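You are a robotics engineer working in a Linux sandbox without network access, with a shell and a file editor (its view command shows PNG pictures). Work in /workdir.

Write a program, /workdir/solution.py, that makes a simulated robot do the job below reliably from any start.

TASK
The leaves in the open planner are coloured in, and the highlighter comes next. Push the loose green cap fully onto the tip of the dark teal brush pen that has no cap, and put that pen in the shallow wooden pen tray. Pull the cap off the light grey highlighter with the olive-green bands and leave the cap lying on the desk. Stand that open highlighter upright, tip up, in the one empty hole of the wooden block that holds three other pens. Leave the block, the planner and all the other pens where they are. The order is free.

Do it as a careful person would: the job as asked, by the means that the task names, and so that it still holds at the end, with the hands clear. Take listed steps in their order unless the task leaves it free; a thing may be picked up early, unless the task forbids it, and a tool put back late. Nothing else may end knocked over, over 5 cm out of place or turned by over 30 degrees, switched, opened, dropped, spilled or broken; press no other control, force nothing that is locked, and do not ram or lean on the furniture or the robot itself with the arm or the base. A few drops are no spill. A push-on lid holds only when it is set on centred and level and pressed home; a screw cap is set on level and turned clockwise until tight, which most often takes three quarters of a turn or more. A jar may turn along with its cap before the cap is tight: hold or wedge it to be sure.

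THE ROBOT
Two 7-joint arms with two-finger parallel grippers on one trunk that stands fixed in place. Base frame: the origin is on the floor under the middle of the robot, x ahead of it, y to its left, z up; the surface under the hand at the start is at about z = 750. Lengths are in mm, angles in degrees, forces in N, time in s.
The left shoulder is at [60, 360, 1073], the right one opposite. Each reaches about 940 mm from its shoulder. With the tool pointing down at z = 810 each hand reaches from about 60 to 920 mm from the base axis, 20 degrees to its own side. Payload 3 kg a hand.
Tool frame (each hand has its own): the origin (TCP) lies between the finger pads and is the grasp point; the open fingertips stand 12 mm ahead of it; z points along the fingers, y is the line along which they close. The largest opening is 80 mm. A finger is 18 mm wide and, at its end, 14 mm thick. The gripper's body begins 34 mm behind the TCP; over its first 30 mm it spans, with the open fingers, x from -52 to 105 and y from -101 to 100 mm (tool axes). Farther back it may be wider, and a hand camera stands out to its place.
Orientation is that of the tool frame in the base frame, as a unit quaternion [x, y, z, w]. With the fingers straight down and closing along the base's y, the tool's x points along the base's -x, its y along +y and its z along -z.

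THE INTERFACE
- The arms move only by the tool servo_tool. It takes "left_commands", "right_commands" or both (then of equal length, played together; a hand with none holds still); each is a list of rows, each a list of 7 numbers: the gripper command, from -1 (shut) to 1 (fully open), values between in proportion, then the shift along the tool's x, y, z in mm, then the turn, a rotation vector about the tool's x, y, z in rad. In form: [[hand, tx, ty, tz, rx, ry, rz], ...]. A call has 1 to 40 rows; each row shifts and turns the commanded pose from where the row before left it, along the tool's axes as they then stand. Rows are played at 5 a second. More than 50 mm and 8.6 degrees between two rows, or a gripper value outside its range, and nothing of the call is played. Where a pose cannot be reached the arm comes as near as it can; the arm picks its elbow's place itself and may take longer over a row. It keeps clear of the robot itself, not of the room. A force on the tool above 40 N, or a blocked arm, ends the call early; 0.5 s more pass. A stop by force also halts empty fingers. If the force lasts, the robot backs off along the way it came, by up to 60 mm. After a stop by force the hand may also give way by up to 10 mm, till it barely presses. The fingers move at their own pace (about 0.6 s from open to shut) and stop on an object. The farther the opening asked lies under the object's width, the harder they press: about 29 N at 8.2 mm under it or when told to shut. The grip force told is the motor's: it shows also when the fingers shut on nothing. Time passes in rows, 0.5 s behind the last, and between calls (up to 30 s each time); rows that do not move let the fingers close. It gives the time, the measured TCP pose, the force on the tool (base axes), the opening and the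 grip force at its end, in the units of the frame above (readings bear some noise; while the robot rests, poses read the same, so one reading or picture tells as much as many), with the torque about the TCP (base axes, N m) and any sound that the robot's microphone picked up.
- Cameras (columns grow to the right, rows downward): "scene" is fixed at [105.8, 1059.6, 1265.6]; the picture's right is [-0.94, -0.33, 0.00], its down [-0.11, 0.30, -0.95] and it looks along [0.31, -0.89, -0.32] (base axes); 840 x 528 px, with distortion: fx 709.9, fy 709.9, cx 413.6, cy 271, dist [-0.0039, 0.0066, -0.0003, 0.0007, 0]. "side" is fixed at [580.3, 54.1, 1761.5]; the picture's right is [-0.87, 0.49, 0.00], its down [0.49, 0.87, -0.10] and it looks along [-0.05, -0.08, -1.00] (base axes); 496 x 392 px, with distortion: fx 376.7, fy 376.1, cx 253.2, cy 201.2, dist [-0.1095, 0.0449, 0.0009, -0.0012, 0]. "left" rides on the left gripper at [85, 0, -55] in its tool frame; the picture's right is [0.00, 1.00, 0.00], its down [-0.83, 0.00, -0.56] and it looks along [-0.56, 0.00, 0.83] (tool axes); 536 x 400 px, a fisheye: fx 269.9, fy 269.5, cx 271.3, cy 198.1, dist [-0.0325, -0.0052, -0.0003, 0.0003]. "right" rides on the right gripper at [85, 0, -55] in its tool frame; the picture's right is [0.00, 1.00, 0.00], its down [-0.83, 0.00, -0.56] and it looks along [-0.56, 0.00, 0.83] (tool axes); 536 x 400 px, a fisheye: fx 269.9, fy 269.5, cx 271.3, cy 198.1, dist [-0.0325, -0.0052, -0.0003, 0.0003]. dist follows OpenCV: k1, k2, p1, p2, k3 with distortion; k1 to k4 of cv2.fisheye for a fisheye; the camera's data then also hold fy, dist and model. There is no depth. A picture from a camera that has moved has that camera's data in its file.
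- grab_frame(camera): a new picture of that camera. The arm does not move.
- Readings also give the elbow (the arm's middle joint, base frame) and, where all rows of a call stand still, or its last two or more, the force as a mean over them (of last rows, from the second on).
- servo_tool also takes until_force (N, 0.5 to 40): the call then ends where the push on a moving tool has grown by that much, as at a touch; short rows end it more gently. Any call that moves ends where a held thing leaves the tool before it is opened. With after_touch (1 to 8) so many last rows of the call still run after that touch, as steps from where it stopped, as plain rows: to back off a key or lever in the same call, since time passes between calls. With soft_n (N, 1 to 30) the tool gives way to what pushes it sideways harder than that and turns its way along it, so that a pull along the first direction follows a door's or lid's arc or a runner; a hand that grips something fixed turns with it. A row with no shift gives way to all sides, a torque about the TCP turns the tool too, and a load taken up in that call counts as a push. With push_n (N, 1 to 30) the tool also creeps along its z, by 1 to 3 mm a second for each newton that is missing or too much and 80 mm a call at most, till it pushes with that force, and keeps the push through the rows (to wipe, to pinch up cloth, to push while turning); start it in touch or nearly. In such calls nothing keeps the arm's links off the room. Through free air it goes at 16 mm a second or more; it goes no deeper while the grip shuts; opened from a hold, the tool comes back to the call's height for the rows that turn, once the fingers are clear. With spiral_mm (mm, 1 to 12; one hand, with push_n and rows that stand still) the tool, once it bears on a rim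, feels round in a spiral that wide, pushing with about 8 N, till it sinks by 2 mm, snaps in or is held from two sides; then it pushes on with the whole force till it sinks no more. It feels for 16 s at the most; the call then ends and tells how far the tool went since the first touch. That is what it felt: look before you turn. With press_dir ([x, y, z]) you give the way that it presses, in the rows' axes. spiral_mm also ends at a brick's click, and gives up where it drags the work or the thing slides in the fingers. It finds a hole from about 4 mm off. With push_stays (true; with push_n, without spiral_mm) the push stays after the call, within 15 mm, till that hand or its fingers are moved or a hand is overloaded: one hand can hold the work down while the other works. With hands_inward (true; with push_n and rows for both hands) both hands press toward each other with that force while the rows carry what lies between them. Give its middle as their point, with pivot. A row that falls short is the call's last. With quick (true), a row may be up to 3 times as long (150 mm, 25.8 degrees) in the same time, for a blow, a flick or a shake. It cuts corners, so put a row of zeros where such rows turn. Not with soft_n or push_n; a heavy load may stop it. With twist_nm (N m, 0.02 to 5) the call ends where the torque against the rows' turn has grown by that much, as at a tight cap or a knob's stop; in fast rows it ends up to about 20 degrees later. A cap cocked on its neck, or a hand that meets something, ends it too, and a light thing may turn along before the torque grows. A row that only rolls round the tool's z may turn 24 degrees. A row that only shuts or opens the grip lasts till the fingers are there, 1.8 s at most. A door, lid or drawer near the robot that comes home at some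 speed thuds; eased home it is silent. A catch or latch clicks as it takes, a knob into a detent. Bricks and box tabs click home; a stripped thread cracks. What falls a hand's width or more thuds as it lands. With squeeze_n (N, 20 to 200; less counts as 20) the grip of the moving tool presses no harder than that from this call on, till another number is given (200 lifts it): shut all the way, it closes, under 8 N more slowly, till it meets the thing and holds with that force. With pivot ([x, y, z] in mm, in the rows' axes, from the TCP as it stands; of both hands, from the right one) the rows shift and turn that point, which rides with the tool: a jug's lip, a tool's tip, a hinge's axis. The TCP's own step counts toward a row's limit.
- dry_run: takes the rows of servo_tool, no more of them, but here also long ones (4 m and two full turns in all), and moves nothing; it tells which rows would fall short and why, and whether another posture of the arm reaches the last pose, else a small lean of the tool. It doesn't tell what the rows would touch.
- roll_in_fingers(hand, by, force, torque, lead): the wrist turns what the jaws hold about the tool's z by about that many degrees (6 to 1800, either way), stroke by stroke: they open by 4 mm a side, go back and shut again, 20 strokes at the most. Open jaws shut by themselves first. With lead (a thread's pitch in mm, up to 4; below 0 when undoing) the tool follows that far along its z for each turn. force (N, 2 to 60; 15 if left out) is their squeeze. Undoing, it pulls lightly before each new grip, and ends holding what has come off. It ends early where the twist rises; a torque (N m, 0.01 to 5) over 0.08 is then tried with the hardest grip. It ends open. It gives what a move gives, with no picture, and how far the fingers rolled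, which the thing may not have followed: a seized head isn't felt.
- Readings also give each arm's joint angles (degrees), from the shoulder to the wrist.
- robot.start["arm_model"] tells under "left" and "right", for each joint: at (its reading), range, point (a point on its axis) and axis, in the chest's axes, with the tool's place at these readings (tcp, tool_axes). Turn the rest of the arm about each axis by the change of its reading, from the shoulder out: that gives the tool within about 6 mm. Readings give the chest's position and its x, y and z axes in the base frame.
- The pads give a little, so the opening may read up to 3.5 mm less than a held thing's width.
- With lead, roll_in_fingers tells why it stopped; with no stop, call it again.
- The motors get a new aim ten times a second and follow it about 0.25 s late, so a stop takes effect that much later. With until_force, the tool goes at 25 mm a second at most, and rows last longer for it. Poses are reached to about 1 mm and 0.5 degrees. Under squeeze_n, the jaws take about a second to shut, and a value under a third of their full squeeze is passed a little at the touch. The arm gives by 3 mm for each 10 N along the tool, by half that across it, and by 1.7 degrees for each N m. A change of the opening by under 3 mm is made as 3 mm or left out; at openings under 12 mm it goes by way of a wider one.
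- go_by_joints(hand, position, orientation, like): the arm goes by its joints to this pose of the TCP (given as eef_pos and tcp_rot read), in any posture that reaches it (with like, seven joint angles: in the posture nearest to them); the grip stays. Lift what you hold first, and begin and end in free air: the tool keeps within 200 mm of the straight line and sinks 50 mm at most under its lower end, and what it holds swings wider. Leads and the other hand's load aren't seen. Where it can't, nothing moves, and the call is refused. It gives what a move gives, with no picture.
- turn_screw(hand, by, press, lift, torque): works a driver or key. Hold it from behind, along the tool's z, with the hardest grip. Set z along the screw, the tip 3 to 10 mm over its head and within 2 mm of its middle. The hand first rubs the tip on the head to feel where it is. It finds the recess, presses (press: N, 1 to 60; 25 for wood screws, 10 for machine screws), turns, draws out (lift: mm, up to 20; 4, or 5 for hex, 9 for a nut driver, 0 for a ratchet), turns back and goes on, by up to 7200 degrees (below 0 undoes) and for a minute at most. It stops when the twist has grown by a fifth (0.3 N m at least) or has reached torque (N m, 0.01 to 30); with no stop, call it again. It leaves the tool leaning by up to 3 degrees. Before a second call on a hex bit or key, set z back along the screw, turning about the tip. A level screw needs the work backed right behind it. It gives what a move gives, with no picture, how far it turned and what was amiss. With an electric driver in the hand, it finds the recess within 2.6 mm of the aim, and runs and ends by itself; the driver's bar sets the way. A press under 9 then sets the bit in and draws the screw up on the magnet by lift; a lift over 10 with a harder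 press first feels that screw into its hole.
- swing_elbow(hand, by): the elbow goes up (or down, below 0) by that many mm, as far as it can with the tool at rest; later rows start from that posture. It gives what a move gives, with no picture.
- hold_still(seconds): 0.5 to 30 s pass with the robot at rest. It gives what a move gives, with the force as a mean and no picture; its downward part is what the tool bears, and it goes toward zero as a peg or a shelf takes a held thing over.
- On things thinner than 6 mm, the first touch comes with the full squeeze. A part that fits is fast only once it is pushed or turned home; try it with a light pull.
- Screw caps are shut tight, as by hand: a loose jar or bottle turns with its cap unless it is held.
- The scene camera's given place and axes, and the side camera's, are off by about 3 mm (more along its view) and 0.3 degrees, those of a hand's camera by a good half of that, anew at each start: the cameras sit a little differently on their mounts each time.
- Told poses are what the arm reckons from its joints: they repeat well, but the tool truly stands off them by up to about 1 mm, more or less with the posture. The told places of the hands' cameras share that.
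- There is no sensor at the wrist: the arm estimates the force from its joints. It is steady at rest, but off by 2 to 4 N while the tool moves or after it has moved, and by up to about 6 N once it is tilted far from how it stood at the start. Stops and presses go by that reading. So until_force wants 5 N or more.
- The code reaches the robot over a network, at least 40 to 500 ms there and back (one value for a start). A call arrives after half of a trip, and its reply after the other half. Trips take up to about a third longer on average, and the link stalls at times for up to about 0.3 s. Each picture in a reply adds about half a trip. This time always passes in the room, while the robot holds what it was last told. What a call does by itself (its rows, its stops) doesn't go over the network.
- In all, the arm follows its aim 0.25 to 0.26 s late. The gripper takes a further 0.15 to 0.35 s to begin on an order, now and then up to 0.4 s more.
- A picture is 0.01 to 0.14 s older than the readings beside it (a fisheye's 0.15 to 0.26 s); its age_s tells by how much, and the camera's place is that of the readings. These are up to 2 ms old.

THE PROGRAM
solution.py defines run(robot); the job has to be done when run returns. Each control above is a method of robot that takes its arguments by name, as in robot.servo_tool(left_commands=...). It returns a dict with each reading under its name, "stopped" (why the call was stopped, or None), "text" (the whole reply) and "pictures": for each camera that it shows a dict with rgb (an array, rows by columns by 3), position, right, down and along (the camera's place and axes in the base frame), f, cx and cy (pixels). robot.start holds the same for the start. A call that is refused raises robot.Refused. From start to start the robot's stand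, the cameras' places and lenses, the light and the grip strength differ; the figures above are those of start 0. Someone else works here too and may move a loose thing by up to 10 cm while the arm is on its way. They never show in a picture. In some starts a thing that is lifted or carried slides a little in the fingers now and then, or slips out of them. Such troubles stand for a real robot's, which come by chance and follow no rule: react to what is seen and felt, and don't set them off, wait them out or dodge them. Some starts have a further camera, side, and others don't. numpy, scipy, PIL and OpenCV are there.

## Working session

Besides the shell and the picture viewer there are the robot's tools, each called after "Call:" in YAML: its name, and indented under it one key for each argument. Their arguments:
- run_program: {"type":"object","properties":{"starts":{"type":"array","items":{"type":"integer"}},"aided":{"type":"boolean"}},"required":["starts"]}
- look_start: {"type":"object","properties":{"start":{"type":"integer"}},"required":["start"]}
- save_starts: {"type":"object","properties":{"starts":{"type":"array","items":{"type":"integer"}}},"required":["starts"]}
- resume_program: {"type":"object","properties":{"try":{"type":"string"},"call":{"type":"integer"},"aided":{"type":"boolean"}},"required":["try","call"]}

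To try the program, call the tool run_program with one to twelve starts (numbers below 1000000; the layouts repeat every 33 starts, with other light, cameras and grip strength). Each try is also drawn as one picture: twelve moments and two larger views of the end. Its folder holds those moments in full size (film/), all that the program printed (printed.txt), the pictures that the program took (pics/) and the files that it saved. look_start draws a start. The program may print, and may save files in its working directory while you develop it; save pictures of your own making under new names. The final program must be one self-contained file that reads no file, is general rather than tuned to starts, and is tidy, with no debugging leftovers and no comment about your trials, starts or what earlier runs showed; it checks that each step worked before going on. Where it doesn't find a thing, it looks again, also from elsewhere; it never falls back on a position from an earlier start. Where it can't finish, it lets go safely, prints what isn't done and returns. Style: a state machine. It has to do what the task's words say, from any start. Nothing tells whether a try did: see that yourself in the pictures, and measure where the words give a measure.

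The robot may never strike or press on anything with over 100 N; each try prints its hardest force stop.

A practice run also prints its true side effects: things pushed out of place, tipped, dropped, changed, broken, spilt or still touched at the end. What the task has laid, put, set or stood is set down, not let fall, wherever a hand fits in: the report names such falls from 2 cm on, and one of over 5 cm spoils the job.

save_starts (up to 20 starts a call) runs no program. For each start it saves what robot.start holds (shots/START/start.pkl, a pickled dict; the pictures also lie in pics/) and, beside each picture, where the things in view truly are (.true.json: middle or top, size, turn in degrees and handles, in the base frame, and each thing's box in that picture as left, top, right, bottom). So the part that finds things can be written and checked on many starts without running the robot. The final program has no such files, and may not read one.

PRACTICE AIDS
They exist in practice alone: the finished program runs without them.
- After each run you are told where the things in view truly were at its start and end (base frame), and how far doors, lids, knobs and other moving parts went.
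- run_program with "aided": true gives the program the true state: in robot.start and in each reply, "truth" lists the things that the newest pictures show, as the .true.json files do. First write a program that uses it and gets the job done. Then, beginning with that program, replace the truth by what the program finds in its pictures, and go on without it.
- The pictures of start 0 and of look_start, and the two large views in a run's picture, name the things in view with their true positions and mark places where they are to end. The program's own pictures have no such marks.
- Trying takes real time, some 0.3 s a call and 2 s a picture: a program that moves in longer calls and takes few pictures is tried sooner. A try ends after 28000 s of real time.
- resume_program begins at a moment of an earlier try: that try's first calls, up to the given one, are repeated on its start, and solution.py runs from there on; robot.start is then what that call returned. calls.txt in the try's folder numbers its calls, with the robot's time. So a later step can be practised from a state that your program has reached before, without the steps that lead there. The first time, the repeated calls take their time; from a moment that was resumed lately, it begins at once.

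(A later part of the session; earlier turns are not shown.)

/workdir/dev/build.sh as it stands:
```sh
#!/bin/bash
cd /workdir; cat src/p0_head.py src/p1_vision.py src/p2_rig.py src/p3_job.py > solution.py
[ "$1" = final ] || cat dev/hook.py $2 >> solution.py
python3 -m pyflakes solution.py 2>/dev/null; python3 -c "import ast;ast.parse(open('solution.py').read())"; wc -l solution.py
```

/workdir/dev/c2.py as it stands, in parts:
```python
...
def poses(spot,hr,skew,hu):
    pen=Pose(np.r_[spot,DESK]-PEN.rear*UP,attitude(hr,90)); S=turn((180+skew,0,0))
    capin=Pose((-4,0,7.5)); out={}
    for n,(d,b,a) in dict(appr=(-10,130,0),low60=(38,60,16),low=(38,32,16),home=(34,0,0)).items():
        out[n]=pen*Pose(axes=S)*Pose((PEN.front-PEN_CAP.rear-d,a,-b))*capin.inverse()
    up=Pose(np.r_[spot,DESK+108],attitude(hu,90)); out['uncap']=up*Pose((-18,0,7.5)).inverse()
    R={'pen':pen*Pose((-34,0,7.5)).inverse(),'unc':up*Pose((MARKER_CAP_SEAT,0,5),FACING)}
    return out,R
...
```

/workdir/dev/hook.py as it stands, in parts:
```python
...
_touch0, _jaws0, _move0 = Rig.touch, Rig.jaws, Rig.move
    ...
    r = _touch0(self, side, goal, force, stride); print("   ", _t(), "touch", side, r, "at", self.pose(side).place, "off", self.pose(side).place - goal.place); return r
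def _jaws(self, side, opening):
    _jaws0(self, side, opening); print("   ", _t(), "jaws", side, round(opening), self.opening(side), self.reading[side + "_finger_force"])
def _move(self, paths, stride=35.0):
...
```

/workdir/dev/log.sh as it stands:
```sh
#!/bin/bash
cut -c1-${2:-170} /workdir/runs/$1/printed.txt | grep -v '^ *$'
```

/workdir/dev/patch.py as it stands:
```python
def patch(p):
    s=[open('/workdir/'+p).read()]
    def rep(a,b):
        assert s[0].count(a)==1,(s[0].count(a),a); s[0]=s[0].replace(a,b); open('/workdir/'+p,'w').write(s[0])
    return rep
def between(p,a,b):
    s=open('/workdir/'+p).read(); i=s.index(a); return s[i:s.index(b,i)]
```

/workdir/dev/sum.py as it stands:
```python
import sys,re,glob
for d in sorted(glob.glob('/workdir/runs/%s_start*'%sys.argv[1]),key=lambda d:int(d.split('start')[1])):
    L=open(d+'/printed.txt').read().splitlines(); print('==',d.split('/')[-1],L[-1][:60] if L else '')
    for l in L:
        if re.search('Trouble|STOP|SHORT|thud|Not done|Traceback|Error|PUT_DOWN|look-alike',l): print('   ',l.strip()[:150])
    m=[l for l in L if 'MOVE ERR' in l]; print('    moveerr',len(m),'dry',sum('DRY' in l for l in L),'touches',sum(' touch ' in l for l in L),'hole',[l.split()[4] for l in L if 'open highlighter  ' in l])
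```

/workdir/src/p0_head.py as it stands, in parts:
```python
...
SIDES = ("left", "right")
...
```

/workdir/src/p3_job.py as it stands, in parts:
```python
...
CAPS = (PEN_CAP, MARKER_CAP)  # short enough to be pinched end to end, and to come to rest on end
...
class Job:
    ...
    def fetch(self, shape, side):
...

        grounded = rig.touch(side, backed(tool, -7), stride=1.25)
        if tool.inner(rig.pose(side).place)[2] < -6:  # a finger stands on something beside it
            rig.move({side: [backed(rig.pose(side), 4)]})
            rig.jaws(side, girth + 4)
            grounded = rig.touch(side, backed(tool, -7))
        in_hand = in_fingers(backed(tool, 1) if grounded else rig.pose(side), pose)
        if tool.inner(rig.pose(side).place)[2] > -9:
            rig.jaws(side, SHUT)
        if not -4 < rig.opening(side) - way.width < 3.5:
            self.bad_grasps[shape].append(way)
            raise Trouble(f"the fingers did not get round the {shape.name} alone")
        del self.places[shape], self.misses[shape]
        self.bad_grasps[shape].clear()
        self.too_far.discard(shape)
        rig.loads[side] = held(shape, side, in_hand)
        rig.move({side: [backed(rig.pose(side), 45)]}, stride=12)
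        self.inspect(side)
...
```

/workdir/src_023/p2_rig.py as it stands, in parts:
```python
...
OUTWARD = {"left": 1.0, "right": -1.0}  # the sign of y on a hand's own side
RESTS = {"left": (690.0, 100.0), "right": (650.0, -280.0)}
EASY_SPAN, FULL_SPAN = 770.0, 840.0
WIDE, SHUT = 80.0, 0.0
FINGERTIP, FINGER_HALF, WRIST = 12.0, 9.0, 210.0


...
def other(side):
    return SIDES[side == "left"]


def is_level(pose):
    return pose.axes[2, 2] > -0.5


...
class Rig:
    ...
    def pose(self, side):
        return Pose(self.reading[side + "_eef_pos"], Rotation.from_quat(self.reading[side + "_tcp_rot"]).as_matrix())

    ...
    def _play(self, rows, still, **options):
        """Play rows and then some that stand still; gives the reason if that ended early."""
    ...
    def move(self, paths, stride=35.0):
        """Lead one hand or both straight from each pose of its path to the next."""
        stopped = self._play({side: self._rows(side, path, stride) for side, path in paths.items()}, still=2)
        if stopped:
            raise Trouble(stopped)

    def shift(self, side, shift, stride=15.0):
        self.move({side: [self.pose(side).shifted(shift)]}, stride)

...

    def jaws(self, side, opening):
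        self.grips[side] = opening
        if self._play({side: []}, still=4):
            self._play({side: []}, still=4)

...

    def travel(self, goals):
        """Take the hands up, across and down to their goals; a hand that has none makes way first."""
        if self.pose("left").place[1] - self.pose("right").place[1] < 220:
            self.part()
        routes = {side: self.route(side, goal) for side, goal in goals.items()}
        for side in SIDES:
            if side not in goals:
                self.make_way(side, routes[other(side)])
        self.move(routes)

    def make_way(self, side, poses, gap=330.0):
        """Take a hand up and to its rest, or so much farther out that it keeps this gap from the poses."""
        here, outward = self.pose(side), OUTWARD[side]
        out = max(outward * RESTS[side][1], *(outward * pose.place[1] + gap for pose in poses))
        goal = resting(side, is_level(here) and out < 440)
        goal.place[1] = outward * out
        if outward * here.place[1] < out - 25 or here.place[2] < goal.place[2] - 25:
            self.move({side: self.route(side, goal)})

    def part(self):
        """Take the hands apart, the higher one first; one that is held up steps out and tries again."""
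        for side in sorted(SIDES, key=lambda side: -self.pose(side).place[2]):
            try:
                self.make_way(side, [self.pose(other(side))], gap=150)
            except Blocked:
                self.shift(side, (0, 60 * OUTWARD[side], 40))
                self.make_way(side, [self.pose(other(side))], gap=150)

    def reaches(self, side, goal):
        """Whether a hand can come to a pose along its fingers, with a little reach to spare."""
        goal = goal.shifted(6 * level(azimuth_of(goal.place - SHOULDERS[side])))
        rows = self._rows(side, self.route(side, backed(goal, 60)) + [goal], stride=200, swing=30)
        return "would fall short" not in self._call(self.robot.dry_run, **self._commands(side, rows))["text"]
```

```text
truly, at the start (base frame, mm): sage brush pen middle [768.0, -104.0, 767.0], turned 13.0 degrees; pen tray top [450.0, -150.0, 755.0], turned -90.0 degrees; olive highlighter middle [418.0, 100.0, 756.0], turned -90.0 degrees; marker stand's hole top [520.0, 256.0, 754.0], turned 90.0 degrees; blush highlighter cap middle [521.0, 230.0, 872.0], turned 180.0 degrees; sepia fineliner cap middle [521.0, 204.0, 872.0], turned 180.0 degrees; black fineliner cap middle [521.0, 178.0, 872.0], turned 180.0 degrees; blush highlighter middle [520.0, 230.0, 816.0], turned 180.0 degrees; sepia fineliner middle [520.0, 204.0, 816.0], turned 180.0 degrees; black fineliner middle [520.0, 178.0, 816.0], turned 180.0 degrees; marker stand middle [520.0, 217.0, 779.0], turned 90.0 degrees; sand pen cap middle [485.0, 330.0, 756.0], turned 90.0 degrees; ochre pen cap middle [485.0, 380.0, 756.0], turned 90.0 degrees; sand brush pen middle [561.0, 330.0, 755.0], turned 90.0 degrees; brick pen cap middle [520.0, -167.0, 761.0], turned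 -90.0 degrees; mist pen cap middle [522.0, -147.0, 761.0], turned -90.0 degrees
truly, at the end (base frame, mm): sage brush pen middle [453.0, -220.0, 761.0], turned 106.0 degrees; pen tray top [450.0, -150.0, 755.0], turned -90.0 degrees; olive highlighter middle [519.0, 255.0, 816.0], turned -2.0 degrees; marker stand's hole top [520.0, 256.0, 754.0], turned 90.0 degrees; olive highlighter cap middle [643.0, -243.0, 755.0], turned -169.0 degrees; rose brush pen middle [717.0, -217.0, 755.0], turned 154.0 degrees; black fineliner cap middle [521.0, 178.0, 872.0], turned 180.0 degrees; sepia fineliner cap middle [521.0, 204.0, 872.0], turned 180.0 degrees; eraser middle [580.0, -420.0, 756.0], turned -70.0 degrees; brick pen cap middle [520.0, -167.0, 761.0], turned -90.0 degrees; rose pen cap middle [751.0, -149.0, 756.0], turned 154.0 degrees; left calendar page middle [727.0, 116.0, 762.0], its own corners [[609.0, 146.0, 764.0], [653.0, 15.0, 759.0], [847.0, 84.0, 759.0], [799.0, 214.0, 764.0]], 100% lying open; blush highlighter cap middle [521.0, 230.0, 872.0], turned 180.0 degrees; mist pen cap middle [522.0, -147.0, 761.0], turned -90.0 degrees; planner cover middle [726.0, 118.0, 757.0], turned to 177.9 degrees (shut 0.0, open 180.0); binder clip lever middle [701.0, 180.0, 765.0], turned to 32.4 degrees (shut 0.0, open 67.0)
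truly, parts that move: binder clip lever turns from 0 (shut) to 67 (open) degrees: 32.9 at the start, 32.2 to 33.5 on the way, 32.6 at the end; planner cover turns from 0 (shut) to 180 (open) degrees: 177.9 at the start, 177.9 to 177.9 on the way, 177.9 at the end; binder clip lever turns from 0 (shut) to 68 (open) degrees: 31.4 at the start, 31.4 to 31.4 on the way, 31.4 at the end; binder clip lever turns from 0 (shut) to 67 (open) degrees: 32.9 at the start, 32.4 to 32.9 on the way, 32.4 at the end; label printer's power key slides from 0 (shut) to 2 (open) mm: -0 at the start, -0 to -0 on the way, -0 at the end
                                                                                                                                                                                                                                                                                                                                                                                                                                                                                                                                                                                                                                                                                                                                                                                                                                                                                                                                                                                                                                                                                                                                                                                                                                                                                                                                                                                                                                                                                                                                                                                                                                                                                                                                                                                                                                                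                                                                                                                                                                                                                                                                                                                                                                                                                                                                                                                                                                                                                                                              
END 291.5 c126 {} ['lay_cap', 'mate', 'press', 'stand', 'stow', 'uncap', 'withdraw']

start 61: the program ran to its end; ended at 292 s after 126 calls; force stops 0; side effects: none; picture: runs/027_start61/film.png
truly, at the start (base frame, mm): sage brush pen middle [768.0, -104.0, 767.0], turned 13.0 degrees; pen tray top [450.0, -150.0, 755.0], turned -90.0 degrees; olive highlighter middle [418.0, 100.0, 756.0], turned -90.0 degrees; marker stand's hole top [520.0, 256.0, 754.0], turned 90.0 degrees; blush highlighter cap middle [521.0, 230.0, 872.0], turned 180.0 degrees; sepia fineliner cap middle [521.0, 204.0, 872.0], turned 180.0 degrees; black fineliner cap middle [521.0, 178.0, 872.0], turned 180.0 degrees; blush highlighter middle [520.0, 230.0, 816.0], turned 180.0 degrees; sepia fineliner middle [520.0, 204.0, 816.0], turned 180.0 degrees; black fineliner middle [520.0, 178.0, 816.0], turned 180.0 degrees; marker stand middle [520.0, 217.0, 779.0], turned 90.0 degrees; brick pen cap middle [520.0, -167.0, 761.0], turned -90.0 degrees; sand pen cap middle [485.0, 330.0, 756.0], turned 90.0 degrees; mist pen cap middle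 [522.0, -147.0, 761.0], turned -90.0 degrees; cocoa pen cap middle [521.0, -126.0, 761.0], turned -90.0 degrees; ochre pen cap middle [485.0, 380.0, 756.0], turned 90.0 degrees
truly, at the end (base frame, mm): sage brush pen middle [455.0, -219.0, 761.0], turned 106.0 degrees; pen tray top [450.0, -150.0, 755.0], turned -90.0 degrees; olive highlighter middle [520.0, 257.0, 816.0], turned -1.0 degrees; marker stand's hole top [520.0, 256.0, 754.0], turned 90.0 degrees; olive highlighter cap middle [643.0, -250.0, 755.0], turned -170.0 degrees; rose brush pen middle [717.0, -217.0, 755.0], turned 154.0 degrees; black fineliner cap middle [521.0, 178.0, 872.0], turned 180.0 degrees; sepia fineliner cap middle [521.0, 204.0, 872.0], turned 180.0 degrees; eraser middle [580.0, -420.0, 756.0], turned -70.0 degrees; brick pen cap middle [520.0, -167.0, 761.0], turned -90.0 degrees; rose pen cap middle [751.0, -149.0, 756.0], turned 154.0 degrees; left calendar page middle [727.0, 116.0, 762.0], its own corners [[609.0, 146.0, 764.0], [653.0, 16.0, 759.0], [847.0, 84.0, 759.0], [799.0, 214.0, 764.0]], 100% lying open; blush highlighter cap middle [521.0, 230.0, 872.0], turned 180.0 degrees; mist pen cap middle [522.0, -147.0, 761.0], turned -90.0 degrees; planner cover middle [726.0, 118.0, 757.0], turned to 177.9 degrees (shut 0.0, open 180.0); binder clip lever middle [701.0, 181.0, 765.0], turned to 32.4 degrees (shut 0.0, open 67.0)
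truly, parts that move: binder clip lever turns from 0 (shut) to 67 (open) degrees: 32.9 at the start, 32.5 to 33.7 on the way, 33.7 at the end; planner cover turns from 0 (shut) to 180 (open) degrees: 177.9 at the start, 177.9 to 177.9 on the way, 177.9 at the end; binder clip lever turns from 0 (shut) to 68 (open) degrees: 31.4 at the start, 31.4 to 31.4 on the way, 31.4 at the end; binder clip lever turns from 0 (shut) to 67 (open) degrees: 32.9 at the start, 32.4 to 32.9 on the way, 32.4 at the end; label printer's power key slides from 0 (shut) to 2 (open) mm: -0 at the start, -0 to -0 on the way, -0 at the end
                                                                                                                                                                                                                                                                                                                                                                                                                                                                                                                                                                                                                                                                                                                                                                                                                                                                                                                                                                                                                                                                                                                                                                                                                                                                                                                                                                                                                                                                                                                                                                                                                                                                                                                                                                                                                                                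                                                                                                                                                                                                                                                                                                                                                                                                                                                                                                                                                                                                                                                              
END 291.6 c126 {} ['lay_cap', 'mate', 'press', 'stand', 'stow', 'uncap', 'withdraw']

start 62: the program ran to its end; ended at 293 s after 126 calls; force stops 0; side effects: none; picture: runs/027_start62/film.png
truly, at the start (base frame, mm): sage brush pen middle [768.0, -104.0, 767.0], turned 13.0 degrees; pen tray top [450.0, -150.0, 755.0], turned -90.0 degrees; olive highlighter middle [418.0, 100.0, 756.0], turned -90.0 degrees; marker stand's hole top [520.0, 256.0, 754.0], turned 90.0 degrees; blush highlighter cap middle [521.0, 230.0, 872.0], turned 180.0 degrees; sepia fineliner cap middle [521.0, 204.0, 872.0], turned 180.0 degrees; black fineliner cap middle [521.0, 178.0, 872.0], turned 180.0 degrees; blush highlighter middle [520.0, 230.0, 816.0], turned 180.0 degrees; sepia fineliner middle [520.0, 204.0, 816.0], turned 180.0 degrees; black fineliner middle [520.0, 178.0, 816.0], turned 180.0 degrees; brick pen cap middle [520.0, -167.0, 761.0], turned -90.0 degrees; brick brush pen middle [444.0, -167.0, 760.0], turned -90.0 degrees; mist pen cap middle [522.0, -147.0, 761.0], turned -90.0 degrees; mist brush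 pen middle [446.0, -147.0, 760.0], turned -90.0 degrees; cocoa pen cap middle [521.0, -126.0, 761.0], turned -90.0 degrees; cocoa brush pen middle [445.0, -126.0, 760.0], turned -90.0 degrees
truly, at the end (base frame, mm): sage brush pen middle [454.0, -220.0, 761.0], turned 106.0 degrees; pen tray top [450.0, -150.0, 755.0], turned -90.0 degrees; olive highlighter middle [520.0, 256.0, 816.0], turned -2.0 degrees; marker stand's hole top [520.0, 256.0, 754.0], turned 90.0 degrees; olive highlighter cap middle [644.0, -247.0, 755.0], turned -169.0 degrees; rose brush pen middle [717.0, -217.0, 755.0], turned 154.0 degrees; black fineliner cap middle [521.0, 178.0, 872.0], turned 180.0 degrees; sepia fineliner cap middle [521.0, 204.0, 872.0], turned 180.0 degrees; eraser middle [580.0, -420.0, 756.0], turned -70.0 degrees; brick pen cap middle [520.0, -167.0, 761.0], turned -90.0 degrees; rose pen cap middle [751.0, -149.0, 756.0], turned 154.0 degrees; left calendar page middle [727.0, 116.0, 762.0], its own corners [[609.0, 146.0, 764.0], [653.0, 16.0, 759.0], [847.0, 84.0, 759.0], [799.0, 214.0, 764.0]], 100% lying open; blush highlighter cap middle [521.0, 230.0, 872.0], turned 180.0 degrees; planner cover middle [726.0, 118.0, 757.0], turned to 177.9 degrees (shut 0.0, open 180.0); mist pen cap middle [522.0, -147.0, 761.0], turned -90.0 degrees; binder clip lever middle [701.0, 180.0, 765.0], turned to 32.0 degrees (shut 0.0, open 67.0)
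truly, parts that move: binder clip lever turns from 0 (shut) to 67 (open) degrees: 32.9 at the start, 31.8 to 34 on the way, 34 at the end; planner cover turns from 0 (shut) to 180 (open) degrees: 177.9 at the start, 177.9 to 177.9 on the way, 177.9 at the end; binder clip lever turns from 0 (shut) to 68 (open) degrees: 31.4 at the start, 31.4 to 31.4 on the way, 31.4 at the end; binder clip lever turns from 0 (shut) to 67 (open) degrees: 32.9 at the start, 32 to 33.2 on the way, 32 at the end; label printer's power key slides from 0 (shut) to 2 (open) mm: -0 at the start, -0 to -0 on the way, -0 at the end
                                                                                                                                                                                                                                                                                                                                                                                                                                                                                                                                                                                                                                                                                                                                                                                                                                                                                                                                                                                                                                                                                                                                                                                                                                                                                                                                                                                                                                                                                                                                                                                                                                                                                                                                                                                                                                                        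                                                                                                                                                                                                                                                                                                                                                                                                                                                                                                                                                                                                                                                      
END 292.8 c126 {} ['lay_cap', 'mate', 'press', 'stand', 'stow', 'uncap', 'withdraw']

start 63: the program ran to its end; ended at 281 s after 126 calls; force stops 0; side effects: none; picture: runs/027_start63/film.png
truly, at the start (base frame, mm): sage brush pen middle [768.0, -104.0, 767.0], turned 13.0 degrees; pen tray top [450.0, -150.0, 755.0], turned -90.0 degrees; olive highlighter middle [418.0, 100.0, 756.0], turned -90.0 degrees; marker stand's hole top [520.0, 256.0, 754.0], turned 90.0 degrees; blush highlighter cap middle [521.0, 230.0, 872.0], turned 180.0 degrees; sepia fineliner cap middle [521.0, 204.0, 872.0], turned 180.0 degrees; black fineliner cap middle [521.0, 178.0, 872.0], turned 180.0 degrees; blush highlighter middle [520.0, 230.0, 816.0], turned 180.0 degrees; sepia fineliner middle [520.0, 204.0, 816.0], turned 180.0 degrees; black fineliner middle [520.0, 178.0, 816.0], turned 180.0 degrees; marker stand middle [520.0, 217.0, 779.0], turned 90.0 degrees; binder clip lever middle [701.0, 181.0, 765.0], turned to 32.9 degrees (shut 0.0, open 67.0); sand brush pen middle [561.0, 330.0, 755.0], turned 90.0 degrees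; wire binder clip middle [698.0, 192.0, 752.0], turned 107.0 degrees; ochre brush pen middle [561.0, 380.0, 755.0], turned 90.0 degrees; sand pen cap middle [485.0, 330.0, 756.0], turned 90.0 degrees
truly, at the end (base frame, mm): sage brush pen middle [456.0, -220.0, 761.0], turned 106.0 degrees; pen tray top [450.0, -150.0, 755.0], turned -90.0 degrees; olive highlighter middle [521.0, 257.0, 816.0], turned 0.0 degrees; marker stand's hole top [520.0, 256.0, 754.0], turned 90.0 degrees; olive highlighter cap middle [641.0, -247.0, 755.0], turned -169.0 degrees; rose brush pen middle [717.0, -217.0, 755.0], turned 154.0 degrees; black fineliner cap middle [521.0, 178.0, 872.0], turned 180.0 degrees; sepia fineliner cap middle [521.0, 204.0, 872.0], turned 180.0 degrees; eraser middle [580.0, -420.0, 756.0], turned -70.0 degrees; brick pen cap middle [520.0, -167.0, 761.0], turned -90.0 degrees; rose pen cap middle [751.0, -149.0, 756.0], turned 154.0 degrees; left calendar page middle [727.0, 116.0, 762.0], its own corners [[609.0, 146.0, 764.0], [653.0, 16.0, 759.0], [847.0, 84.0, 759.0], [799.0, 214.0, 764.0]], 100% lying open; blush highlighter cap middle [521.0, 230.0, 872.0], turned 180.0 degrees; mist pen cap middle [522.0, -147.0, 761.0], turned -90.0 degrees; planner cover middle [726.0, 118.0, 757.0], turned to 177.9 degrees (shut 0.0, open 180.0); binder clip lever middle [701.0, 180.0, 765.0], turned to 32.4 degrees (shut 0.0, open 67.0)
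truly, parts that move: binder clip lever turns from 0 (shut) to 67 (open) degrees: 32.9 at the start, 32.4 to 33.6 on the way, 32.4 at the end; binder clip lever turns from 0 (shut) to 67 (open) degrees: 32.9 at the start, 32.3 to 32.9 on the way, 32.3 at the end; planner cover turns from 0 (shut) to 180 (open) degrees: 177.9 at the start, 177.9 to 177.9 on the way, 177.9 at the end; binder clip lever turns from 0 (shut) to 68 (open) degrees: 31.4 at the start, 31.4 to 31.4 on the way, 31.4 at the end; label printer's power key slides from 0 (shut) to 2 (open) mm: -0 at the start, -0 to -0 on the way, -0 at the end
                                                                                                                                                                                                                                                                                                                                                                                                                                                                                                                                                                                                                                                                                                                                                                                                                                                                                                                                                                                                                                                                                                                                                                                                                                                                                                                                                                                                                                                                                                                                                                                                                                                                                                                                                                                                                                                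                                                                                                                                                                                                                                                                                                                                                                                                                                                                                                                                                                                                                                                              
END 281.4 c126 {} ['lay_cap', 'mate', 'press', 'stand', 'stow', 'uncap', 'withdraw']
```

```bash
cd /workdir; python3 dev/sum.py 027 | grep -v "moveerr" | cut -c1-160; dev/log.sh 027_start54 135 | awk '/MATE/{n++} n>=1' | grep -v -E "RECOVER|scan|spot|DRY" | head -120
```

```text
== 027_start52 END 283.0 c125 {} ['lay_cap', 'mate', 'press', 'stand', 'sto
== 027_start53 END 319.2 c126 {} ['lay_cap', 'mate', 'press', 'stand', 'sto
== 027_start54 END 548.1 c237 {'mate': 7} ['lay_cap', 'mate', 'press', 'sta
    heard: thud
    96.2 c39 STOP stopped in row 5 (left hand): the held thing left the tool; the commanded pose is now the measured one [[0.0, -1.8, -2.0]]
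    Trouble while trying to set the green cap on the brush pen: the left hand has lost its load
    Trouble while trying to set the green cap on the brush pen: the green cap is not where it was
    141.6 c59 PUT_DOWN right
    202.2 c83 PUT_DOWN right
    heard: thud
    280.1 c121 STOP stopped in row 7 (left hand): the held thing left the tool; the commanded pose is now the measured one [[-1.0, -0.7, -0.5], [-1.0, 0.0
    Trouble while trying to set the green cap on the brush pen: the left hand has lost its load
    SHORT left hand out of reach, approached as far as the arm can: row 6 (row 6: the arm would meet the other arm; short by 4.0 mm and 4.0 degrees)
    Trouble while trying to set the green cap on the brush pen: an arm cannot go where it was sent
    326.3 c140 STOP stopped in row 10 (right hand): the force on the tool passed its limit at 40 N (the readings are from after the stop) (hand on the oth
    Trouble while trying to set the green cap on the brush pen: stopped in row 10 (right hand): the force on the tool passed its limit at 40 N (the readin
== 027_start55 END 313.1 c126 {} ['lay_cap', 'mate', 'press', 'stand', 'sto
== 027_start56 END 322.0 c139 {'lay_cap': 1} ['lay_cap', 'mate', 'press', '
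    heard: thud
    221.9 c94 STOP stopped in row 6 (right hand): the held thing left the tool; the commanded pose is now the measured one [[0.4, -0.3, -0.3]]
    Trouble while trying to lay the highlighter's cap on the desk: the right hand has lost its load
== 027_start57 END 318.1 c126 {} ['lay_cap', 'mate', 'press', 'stand', 'sto
== 027_start58 END 295.7 c126 {} ['lay_cap', 'mate', 'press', 'stand', 'sto
== 027_start59 END 289.2 c126 {} ['lay_cap', 'mate', 'press', 'stand', 'sto
== 027_start60 END 291.5 c126 {} ['lay_cap', 'mate', 'press', 'stand', 'sto
== 027_start61 END 291.6 c126 {} ['lay_cap', 'mate', 'press', 'stand', 'sto
== 027_start62 END 292.8 c126 {} ['lay_cap', 'mate', 'press', 'stand', 'sto
== 027_start63 END 281.4 c126 {} ['lay_cap', 'mate', 'press', 'stand', 'sto
 77.4 c32 MATE
    see  v13r brush pen*        0.99/0.4 [-33.1   0.7   8.8] az0 el-5 o1.0 err[ 0.2 -0.4  0.8]
    fuse brush pen [-33.3   0.2   8.4] az0 el-5  err[-0.4 -0.5  0.5]
     93.1 c37 touch right True at [ 636.8 -254.2  873.8] off [-0.2  0.4 10.9]
       heard: thud
        96.2 c39 STOP stopped in row 5 (left hand): the held thing left the tool; the commanded pose is now the measured one [[0.0, -1.
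Trouble while trying to set the green cap on the brush pen: the left hand has lost its load
     99.4 c40 jaws left 13 12.9 0.1
105.7 c42 FETCH green cap left
    see  v14l green cap         0.04/1.0 [ 634.4 -155.3  759.7] az61 el-0 o0.1
Trouble while trying to set the green cap on the brush pen: the green cap is not where it was
127.7 c47 SURVEY green cap
141.6 c59 PUT_DOWN right
    see  v24r brush pen*        0.97/0.4 [-32.9   0.7   8.8] az0 el-5 o1.0 err[-0.6  0.4  0.6]
    fuse brush pen [-33.2   0.3   8.6] az0 el-5  err[-0.3  0.1  0.7]
    169.8 c66 touch right True at [ 631.6 -283.5  763.1] off [ 0.4 -0.4 10.5]
    172.8 c68 jaws right 22 22.1 0.1
    see  v25r brush pen         0.85/1.0 [ 623.6 -250.2  753.8] az-80 el-0 o1.0 err[-1.4 -1.2 -1.2]
177.2 c71 FETCH green cap right
    see  v26r green cap         0.90/1.0 [ 781.1 -576.1  752.3] az-152 el-0 o0.9 err[-0.9 -1.1 -3.7]
    GRASP [5.0, 0.0, 0.0, 0.0, 0.0, 12.8, 0.0]
    see  v27r green cap         0.79/1.0 [ 781.6 -574.6  754.3] az-152 el2 o0.8 err[-0.4  0.4 -1.7]
    see  v28r green cap         0.67/1.0 [ 781.3 -574.5  754.7] az-152 el2 o0.6 err[-0.7  0.5 -1.3]
    198.5 c80 touch right True at [ 775.7 -577.1  762.4] off [0.4 0.5 7.1]
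    200.4 c81 jaws right 0 11.6 38.0
    see  v29r green cap*        0.88/0.1 [-7.5  0.8  6.7] az0 el1 o0.8 err[ 0.2  1.4 -1.5]
    fuse green cap [-5.9  0.2  6.2] az-0 el-0  err[-0.9  0.1 -1. ]
202.2 c83 PUT_DOWN right
    see  v31r green cap*        0.99/0.1 [-9.1  1.1  4.6] az-0 el2 o1.0 err[ 2.4  0.9 -2.8]
    fuse green cap [-8.   0.3  5.3] az-0 el1  err[ 1.3  0.2 -3.2]
    219.4 c89 touch right True at [ 647.2 -143.3  762.4] off [-0.1 -0.4  8.2]
    222.5 c91 jaws right 24 23.4 0.1
    see  v32r green cap         0.98/1.0 [ 636.6 -142.9  754.9] az-60 el-0 o1.0 err[-0.4 -0.9 -1.1]
226.6 c94 FETCH brush pen right
    see  v33r brush pen         0.87/1.0 [ 623.6 -250.9  751.8] az-80 el-3 o1.0 err[-1.4 -1.9 -3.2]
    GRASP [34.0, 0.0, 0.0, 0.0, 0.0, 10.1, 0.0]
    see  v34r brush pen         0.94/1.0 [ 623.2 -248.   751.4] az-80 el-1 o0.9 err[-1.8  1.  -3.6]
    see  v35r brush pen         0.93/1.0 [ 623.5 -248.   752.1] az-80 el-1 o0.9 err[-1.5  1.  -2.9]
    243.4 c103 touch right True at [ 630.5 -285.6  762.6] off [ 0.3 -0.1  8.4]
    245.2 c104 jaws right 0 9.2 38.5
    see  v36r brush pen*        0.98/0.5 [-35.9   0.5   7. ] az0 el-1 o1.0 err[-0.5 -0.7  0.4]
    fuse brush pen [-35.5   0.1   7.5] az0 el-1  err[-0.  -1.  -0.2]
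247.1 c106 FETCH green cap left
    see  v37l green cap         0.96/1.0 [ 638.9 -140.7  754. ] az-60 el2 o0.9 err[ 1.9  1.3 -2. ]
    GRASP [5.0, 0.0, 0.0, 0.0, 0.0, 12.8, 0.0]
    see  v38l green cap         0.92/1.0 [ 639.1 -140.2  754.8] az-60 el1 o0.9 err[ 2.1  1.8 -1.2]
    see  v39l green cap         0.74/1.0 [ 639.3 -141.   756. ] az-60 el3 o0.8 err[2.3 1.  0. ]
    276.4 c117 touch left True at [ 641.5 -145.7  762.7] off [-0.5  0.1  7.4]
    278.3 c118 jaws left 0 11.9 38.4
    see  v40l green cap*        0.88/0.2 [-6.4 -2.2  7.2] az-0 el1 o0.9 err[ 1.5  1.7 -0.3]
    fuse green cap [-5.1 -0.5  6.4] az-0 el0  err[ 0.5 -0.2  0.5]
280.1 c120 MATE
       heard: thud
       280.1 c121 STOP stopped in row 7 (left hand): the held thing left the tool; the commanded pose is now the measured one [[-1.0, -
Trouble while trying to set the green cap on the brush pen: the left hand has lost its load
    284.2 c122 jaws left 13 12.9 0.0
293.7 c124 FETCH green cap left
    see  v41l green cap         0.04/1.0 [ 638.5 -129.5  759.2] az-45 el0 o0.1 err[47.5 20.5  3.2]
    GRASP [5.0, 0.0, 0.0, 0.0, 0.0, 12.8, 0.0]
    see  v42l green cap         0.87/1.0 [ 592.8 -148.2  753.7] az-68 el1 o0.9 err[ 1.8  1.8 -2.3]
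    see  v43l green cap         0.68/1.0 [ 593.4 -149.8  756.2] az-68 el2 o0.8 err[2.4 0.2 0.2]
    319.6 c135 touch left True at [ 595.8 -154.5  762.6] off [0.4 0.3 7.3]
    321.5 c136 jaws left 0 11.9 38.0
    see  v44l green cap*        0.87/0.2 [-8.1 -2.2  8.2] az0 el1 o0.9 err[ 1.   2.7 -1.6]
    fuse green cap [-5.6 -0.4  6.5] az0 el-0  err[ 0.3 -0.3  0.2]
323.3 c138 MATE
       SHORT left hand out of reach, approached as far as the arm can: row 6 (row 6: the arm would meet the other arm; short by 4.0 mm 
Trouble while trying to set the green cap on the brush pen: an arm cannot go where it was sent
       326.3 c140 STOP stopped in row 10 (right hand): the force on the tool passed its limit at 40 N (the readings are from after the 
Trouble while trying to set the green cap on the brush pen: stopped in row 10 (right hand): the force on the tool passed its limit at 4
336.6 c141 MATE
    see  v45r brush pen*        0.98/0.4 [-35.9   0.6   9.7] az0 el-5 o1.0 err[-0.1 -1.3  0.6]
    fuse brush pen [-35.9   0.2   8.6] az0 el-5  err[-1.  -2.1  0.6]
    347.6 c145 touch right True at [ 637.3 -254.6  876.8] off [ 0.4  0.1 11.3]
    see  v46l green cap*        0.89/0.3 [-3.5 -1.4  7.7] az0 el2 o0.8 err[1.3 4.8 2.5]
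    see  v46l brush pen*        0.94/0.3 [-37.6   2.1  11.1] az0 el-4 o0.8 err[ 2.3 -0.8 -1.5]
    see  v47r green cap*        0.75/0.9 [-6.6 -1.5 10.6] az-0 el-2 o0.9 err[ 1.4  1.9 -0.7]
    see  v47r green cap*        0.75/0.8 [-7.6 -1.7  8.2] az-0 el-8 o0.9 err[ 1.7  4.4 -1.7]
    see  v47r green cap*        0.75/0.8 [-6.7 -1.5 10.5] az-0 el-2 o0.9 err[ 1.5  2.1 -0.8]
    see  v47r green cap*        0.77/0.4 [ 5.2 -0.5  5.9] az0 el25 o0.6 err[ 0.5  6.6 11.2]
    see  v47r brush pen*        0.98/0.4 [-35.8   0.6   9.7] az0 el-5 o1.0 err[ 0.4 -1.   0.3]
    fuse green cap [-6.2 -0.9 10.5] az0 el-1  err[ 0.8  2.  -0.3]
    fuse brush pen [-36.9  -0.2  11.2] az0 el-4  err[ 0.4  0.5 -0.9]
    see  v48l green cap*        0.94/0.2 [-5.4 -2.2 11. ] az-0 el1 o0.8 err[1.5 1.4 1. ]
    see  v48l brush pen*        0.88/0.1 [-36.6   1.7   9.3] az0 el-2 o0.9 err[ 1.1 -1.1 -0.4]
    see  v49r green cap*        0.93/0.6 [-8.5 -2.1  8.1] az-0 el-1 o0.7 err[ 1.4  4.3 -2. ]
    see  v49r brush pen*        0.97/0.4 [-36.    0.6   9.9] az0 el-5 o1.0 err[ 0.5 -0.1  0.1]
    fuse green cap [-6.4 -0.8 10.7] az-0 el-0  err[0.1 1.7 0.1]
    fuse brush pen [-37.1  -0.2  11.2] az0 el-4  err[ 0.4  1.4 -1. ]
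    362.5 c154 touch left False at [ 640.9 -236.3  951.9] off [-0.4 -0.6  0.4]
    364.4 c155 touch left True at [ 640.7 -236.4  947.3] off [-0.4 -0.2 30.8]
    369.7 c158 touch left False at [ 641.6 -233.8  951.7] off [ 0.3 -0.   0.2]
    375.1 c159 touch left True at [ 641.4 -234.4  922.6] off [ 0.3 -0.4  6.2]
    377.0 c160 jaws left 23 23.1 0.1
378.6 c161 PRESS
    380.5 c162 jaws left 0 0.0 28.0
    385.4 c164 touch left True at [ 642.6 -245.9  949.2] off [ 0.6 -0.5  7.6]
       heard: snap
    389.0 c165 touch left True at [ 642.4 -246.1  947.9] off [-0.2 -0.2 26.7]
    see  v50r capped brush pen* 0.96/0.3 [-36.    0.6  10.4] az0 el-4 o0.9 err[0.8 0.2 0.1]
    see  v50r brush pen*        0.10/0.2 [-43.3   0.7   6.7] az0 el-8 o0.5 err[-1.3 -3.6 -6.9]
394.1 c168 STOW
    see  v51r pen tray          0.88/1.0 [ 448.9 -198.8  749.6] az-0 el-0 o0.8
    see  v52r pen tray          0.85/0.8 [ 448.9 -198.7  750. ] az0 el-0 o0.8
    see  v52r capped brush pen* 0.77/0.3 [-35.8   0.6  12.5] az0 el-7 o0.9 err[-0.4  0.6 -0.4]
    see  v52r capped brush pen* 0.75/0.3 [-36.    0.6  16.3] az0 el-8 o0.9 err[ 0.1  0.7 -4.2]
    see  v52r capped brush pen* 0.80/0.3 [-35.1   0.6  11.3] az0 el-7 o0.9 err[-1.1  0.3  0.7]
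    see  v52r capped brush pen* 0.56/0.2 [-33.5   0.6   6.4] az0 el-7 o0.4 err[-2.9 -0.2  5.5]
    fuse pen tray [ 448.6 -199.5  749.6] az-0 el-0 
    fuse capped brush pen [-35.    0.2  12.1] az0 el-7  err[-1.  -0.  -0.2]
    414.6 c175 touch right True at [ 418.5 -279.5  769. ] off [ 0.1 -0.6  7.9]
    417.5 c177 jaws right 22 22.1 0.1
    see  v53r capped brush pen  0.92/1.0 [ 453.3 -269.4  760.5] az-165 el-1 o1.0 err[-1.7  0.6 -0.5]
    see  v53r pen tray          0.84/1.0 [ 448.4 -198.7  750.2] az-0 el-0 o0.8
422.0 c180 FETCH highlighter left
    see  v54l highlighter       0.93/1.0 [416.9  48.1 754.8] az-180 el0 o0.8 err[-1.1 -1.9 -1.2]
    GRASP [18.0, 0.0, 0.0, 0.0, 0.0, 10.9, 0.0]
    see  v55l highlighter       0.93/1.0 [416.9  48.  756.4] az180 el0 o0.8 err[-1.1 -2.   0.4]
    see  v56l highlighter       0.91/1.0 [416.9  48.  756.2] az180 el0 o0.8 err[-1.1 -2.   0.2]
    444.7 c189 touch left True at [399.3  48.4 762.3] off [0.4 0.4 6.5]
```

```bash
cd /workdir && cp -r src src_027 && cat > /tmp/p.py <<'E'
exec(open('dev/patch.py').read())
rep=patch('src/p2_rig.py')
rep(between('src/p2_rig.py','    def travel(','    def make_way('),'''    def lead(self, side, poses):
        """By how much a hand stands farther to its own side than all these poses."""
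        return min(OUTWARD[side] * (self.pose(side).place[1] - pose.place[1]) for pose in poses)

    def travel(self, goals):
        """Take the hands up, across and down to their goals; one that has none or is in the way makes way first."""
        if self.lead("left", [self.pose("right")]) < BERTH:
            self.part()
        for side, goal in goals.items():
            route = self.route(side, goal)
            if other(side) not in goals or self.lead(other(side), route) < BERTH:
                self.make_way(other(side), route)
        self.move({side: self.route(side, goal) for side, goal in goals.items()})

''')
rep('''    def make_way(self, side, poses, gap=330.0):''','''    def make_way(self, side, poses, gap=1.5 * BERTH):''')
rep(between('src/p2_rig.py','''        for side in sorted(SIDES, key=lambda side: -self.pose(side).place[2]):''','    def reaches('),'''        for side in sorted(SIDES, key=lambda side: -self.pose(side).place[2]):
            gap = BERTH * (0.7 if is_level(self.pose(side)) else 1.5)
            try:
                self.make_way(side, [self.pose(other(side))], gap)
            except Blocked:
                self.shift(side, (0, 60 * OUTWARD[side], 40))
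                self.make_way(side, [self.pose(other(side))], gap)

''')
rep('''EASY_SPAN, FULL_SPAN = 770.0, 840.0
''','''EASY_SPAN, FULL_SPAN = 770.0, 840.0
BERTH = 220.0  # the least distance at which two hands can turn freely
''')
rep('''WIDE, SHUT = 80.0, 0.0
''','''WIDE, SHUT = 80.0, 0.0
GENTLE, FIRM = 20.0, 200.0  # limits of the squeeze
''')
rep('''    def jaws(self, side, opening):
        self.grips[side] = opening
        if self._play({side: []}, still=4):
''','''    def jaws(self, side, opening, squeeze=FIRM):
        self.grips[side] = opening
        if self._play({side: []}, still=4, squeeze_n=squeeze):
''')
rep=patch('src/p3_job.py')
rep('''            rig.jaws(side, SHUT)
        if not -4''','''            rig.jaws(side, SHUT, GENTLE if shape in CAPS else FIRM)
        if not -4''')
rep=patch('dev/hook.py')
rep('''def _jaws(self, side, opening):
    _jaws0(self, side, opening);''','''def _jaws(self, side, opening, squeeze=FIRM):
    _jaws0(self, side, opening, squeeze);''')
E
python3 /tmp/p.py; dev/build.sh dev; dev/log.sh 027_start56 135 | grep -A22 "thud" | grep -v -E "spot|DRY"; cat dev/drop.py
```

```text
1530 solution.py
       heard: thud
       221.9 c94 STOP stopped in row 6 (right hand): the held thing left the tool; the commanded pose is now the measured one [[0.4, -0
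Trouble while trying to lay the highlighter's cap on the desk: the right hand has lost its load
223.5 c94 RECOVER
    225.4 c95 jaws right 13 13.0 0.0
225.4 c95 FETCH highlighter's cap right
    scan v30r highlighter's cap 0.95/1.0 [ 641.7 -273.9  756.6] az90 el1 o0.9 err[-0.3  3.1  1.6]
    scan v30r highlighter's cap 0.88/1.0 [ 641.4 -273.7  757.8] az-90 el0 o0.9 err[-0.6  3.3  2.8]
    see  v30r highlighter's cap 0.27/1.0 [ 649.4 -280.2  759.6] az142 el3 o0.4 err[ 7.4 -3.2  4.6]
    GRASP [0.0, 0.0, 0.0, 0.0, 0.0, 11.3, 0.0]
    see  v31r highlighter's cap 0.94/1.0 [ 644.8 -273.9  757.6] az90 el5 o0.8 err[2.8 3.1 2.6]
    see  v32r highlighter's cap 0.93/1.0 [ 645.4 -274.2  757.1] az89 el4 o0.8 err[3.4 2.8 2.1]
    246.8 c104 touch right True at [ 645.6 -275.   763.1] off [ 0.2 -0.8  6.7]
    248.7 c105 jaws right 0 11.8 30.8
    see  v33r highlighter's cap* 0.83/0.3 [-1.2  3.3  4.2] az-1 el-1 o0.8 err[3.5 4.9 2.3]
    fuse highlighter's cap [-1.1  0.6  5.9] az0 el-1  err[0.9 5.2 0.7]
250.6 c107 LAY_CAP
    see  v35r highlighter's cap* 0.84/0.5 [-3.7  3.7  6.1] az-0 el1 o0.9 err[-1.8  4.5  0.5]
    fuse highlighter's cap [-2.1  1.2  5.5] az-0 el-0  err[-3.3  2.   1.4]
    265.2 c113 touch right True at [ 638.6 -251.5  762.5] off [ 0.7 -0.3  9.2]
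    268.4 c115 jaws right 25 24.8 0.1


# ======================= development: let loads fall on purpose, to practise the recovery
_DROP = dict(SHAPES=(PEN_CAP,), P=1 / 45, MOST=5, UNTIL="mate")
_rng = [None]; _drops = [0]; _job = [None]
_play1 = Rig._play
def _play(self, rows, still, **options):
    for side, own in rows.items():
        load = self.loads[side]
        if load and load.shape in _DROP["SHAPES"] and not options and _drops[0] < _DROP["MOST"] and self.load_pose(side).place[2] > 785:
            hit = np.flatnonzero(_rng[0].random(len(own)) < _DROP["P"])
            if len(hit):
                k = int(hit[0])
                while k > 30:
                    _play1(self, {s: r[:30] for s, r in rows.items()}, 0); rows = {s: r[30:] for s, r in rows.items()}; k -= 30
                cmd = {}
                for s, r in rows.items():
                    cmd.update(self._commands(s, (r + [[0] * 6] * 40)[:k + 5]))
                for row in cmd[side + "_commands"][k:]: row[0] = (self.opening(side) + 9) / 40 - 1
                self.reading = self._call(self.robot.servo_tool, **cmd)
                _drops[0] += 1
                print("DROPPED", load.shape.name, "from", self.load_pose(side).place, "troubles before", sum(_job[0].troubles.values()))
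                _job[0].troubles.clear(); _job[0].misses.clear(); _job[0].bad_grasps.clear()
                return _play1(self, {side: []}, 9)
    return _play1(self, rows, still, **options)
Rig._play = _play
_complete0 = Job.complete
def _complete(self):
    nxt = _complete0(self)
    return None if self.step.state == _DROP["UNTIL"] else nxt
Job.complete = _complete
_init0 = Job.__init__
def _init(self, robot):
    _init0(self, robot); _job[0] = self
    _rng[0] = np.random.default_rng(int(abs(robot.start["pictures"]["left"]["f"]) * 1e4) + int(np.asarray(robot.start["pictures"]["left"]["rgb"]).sum()))
Job.__init__ = _init
```

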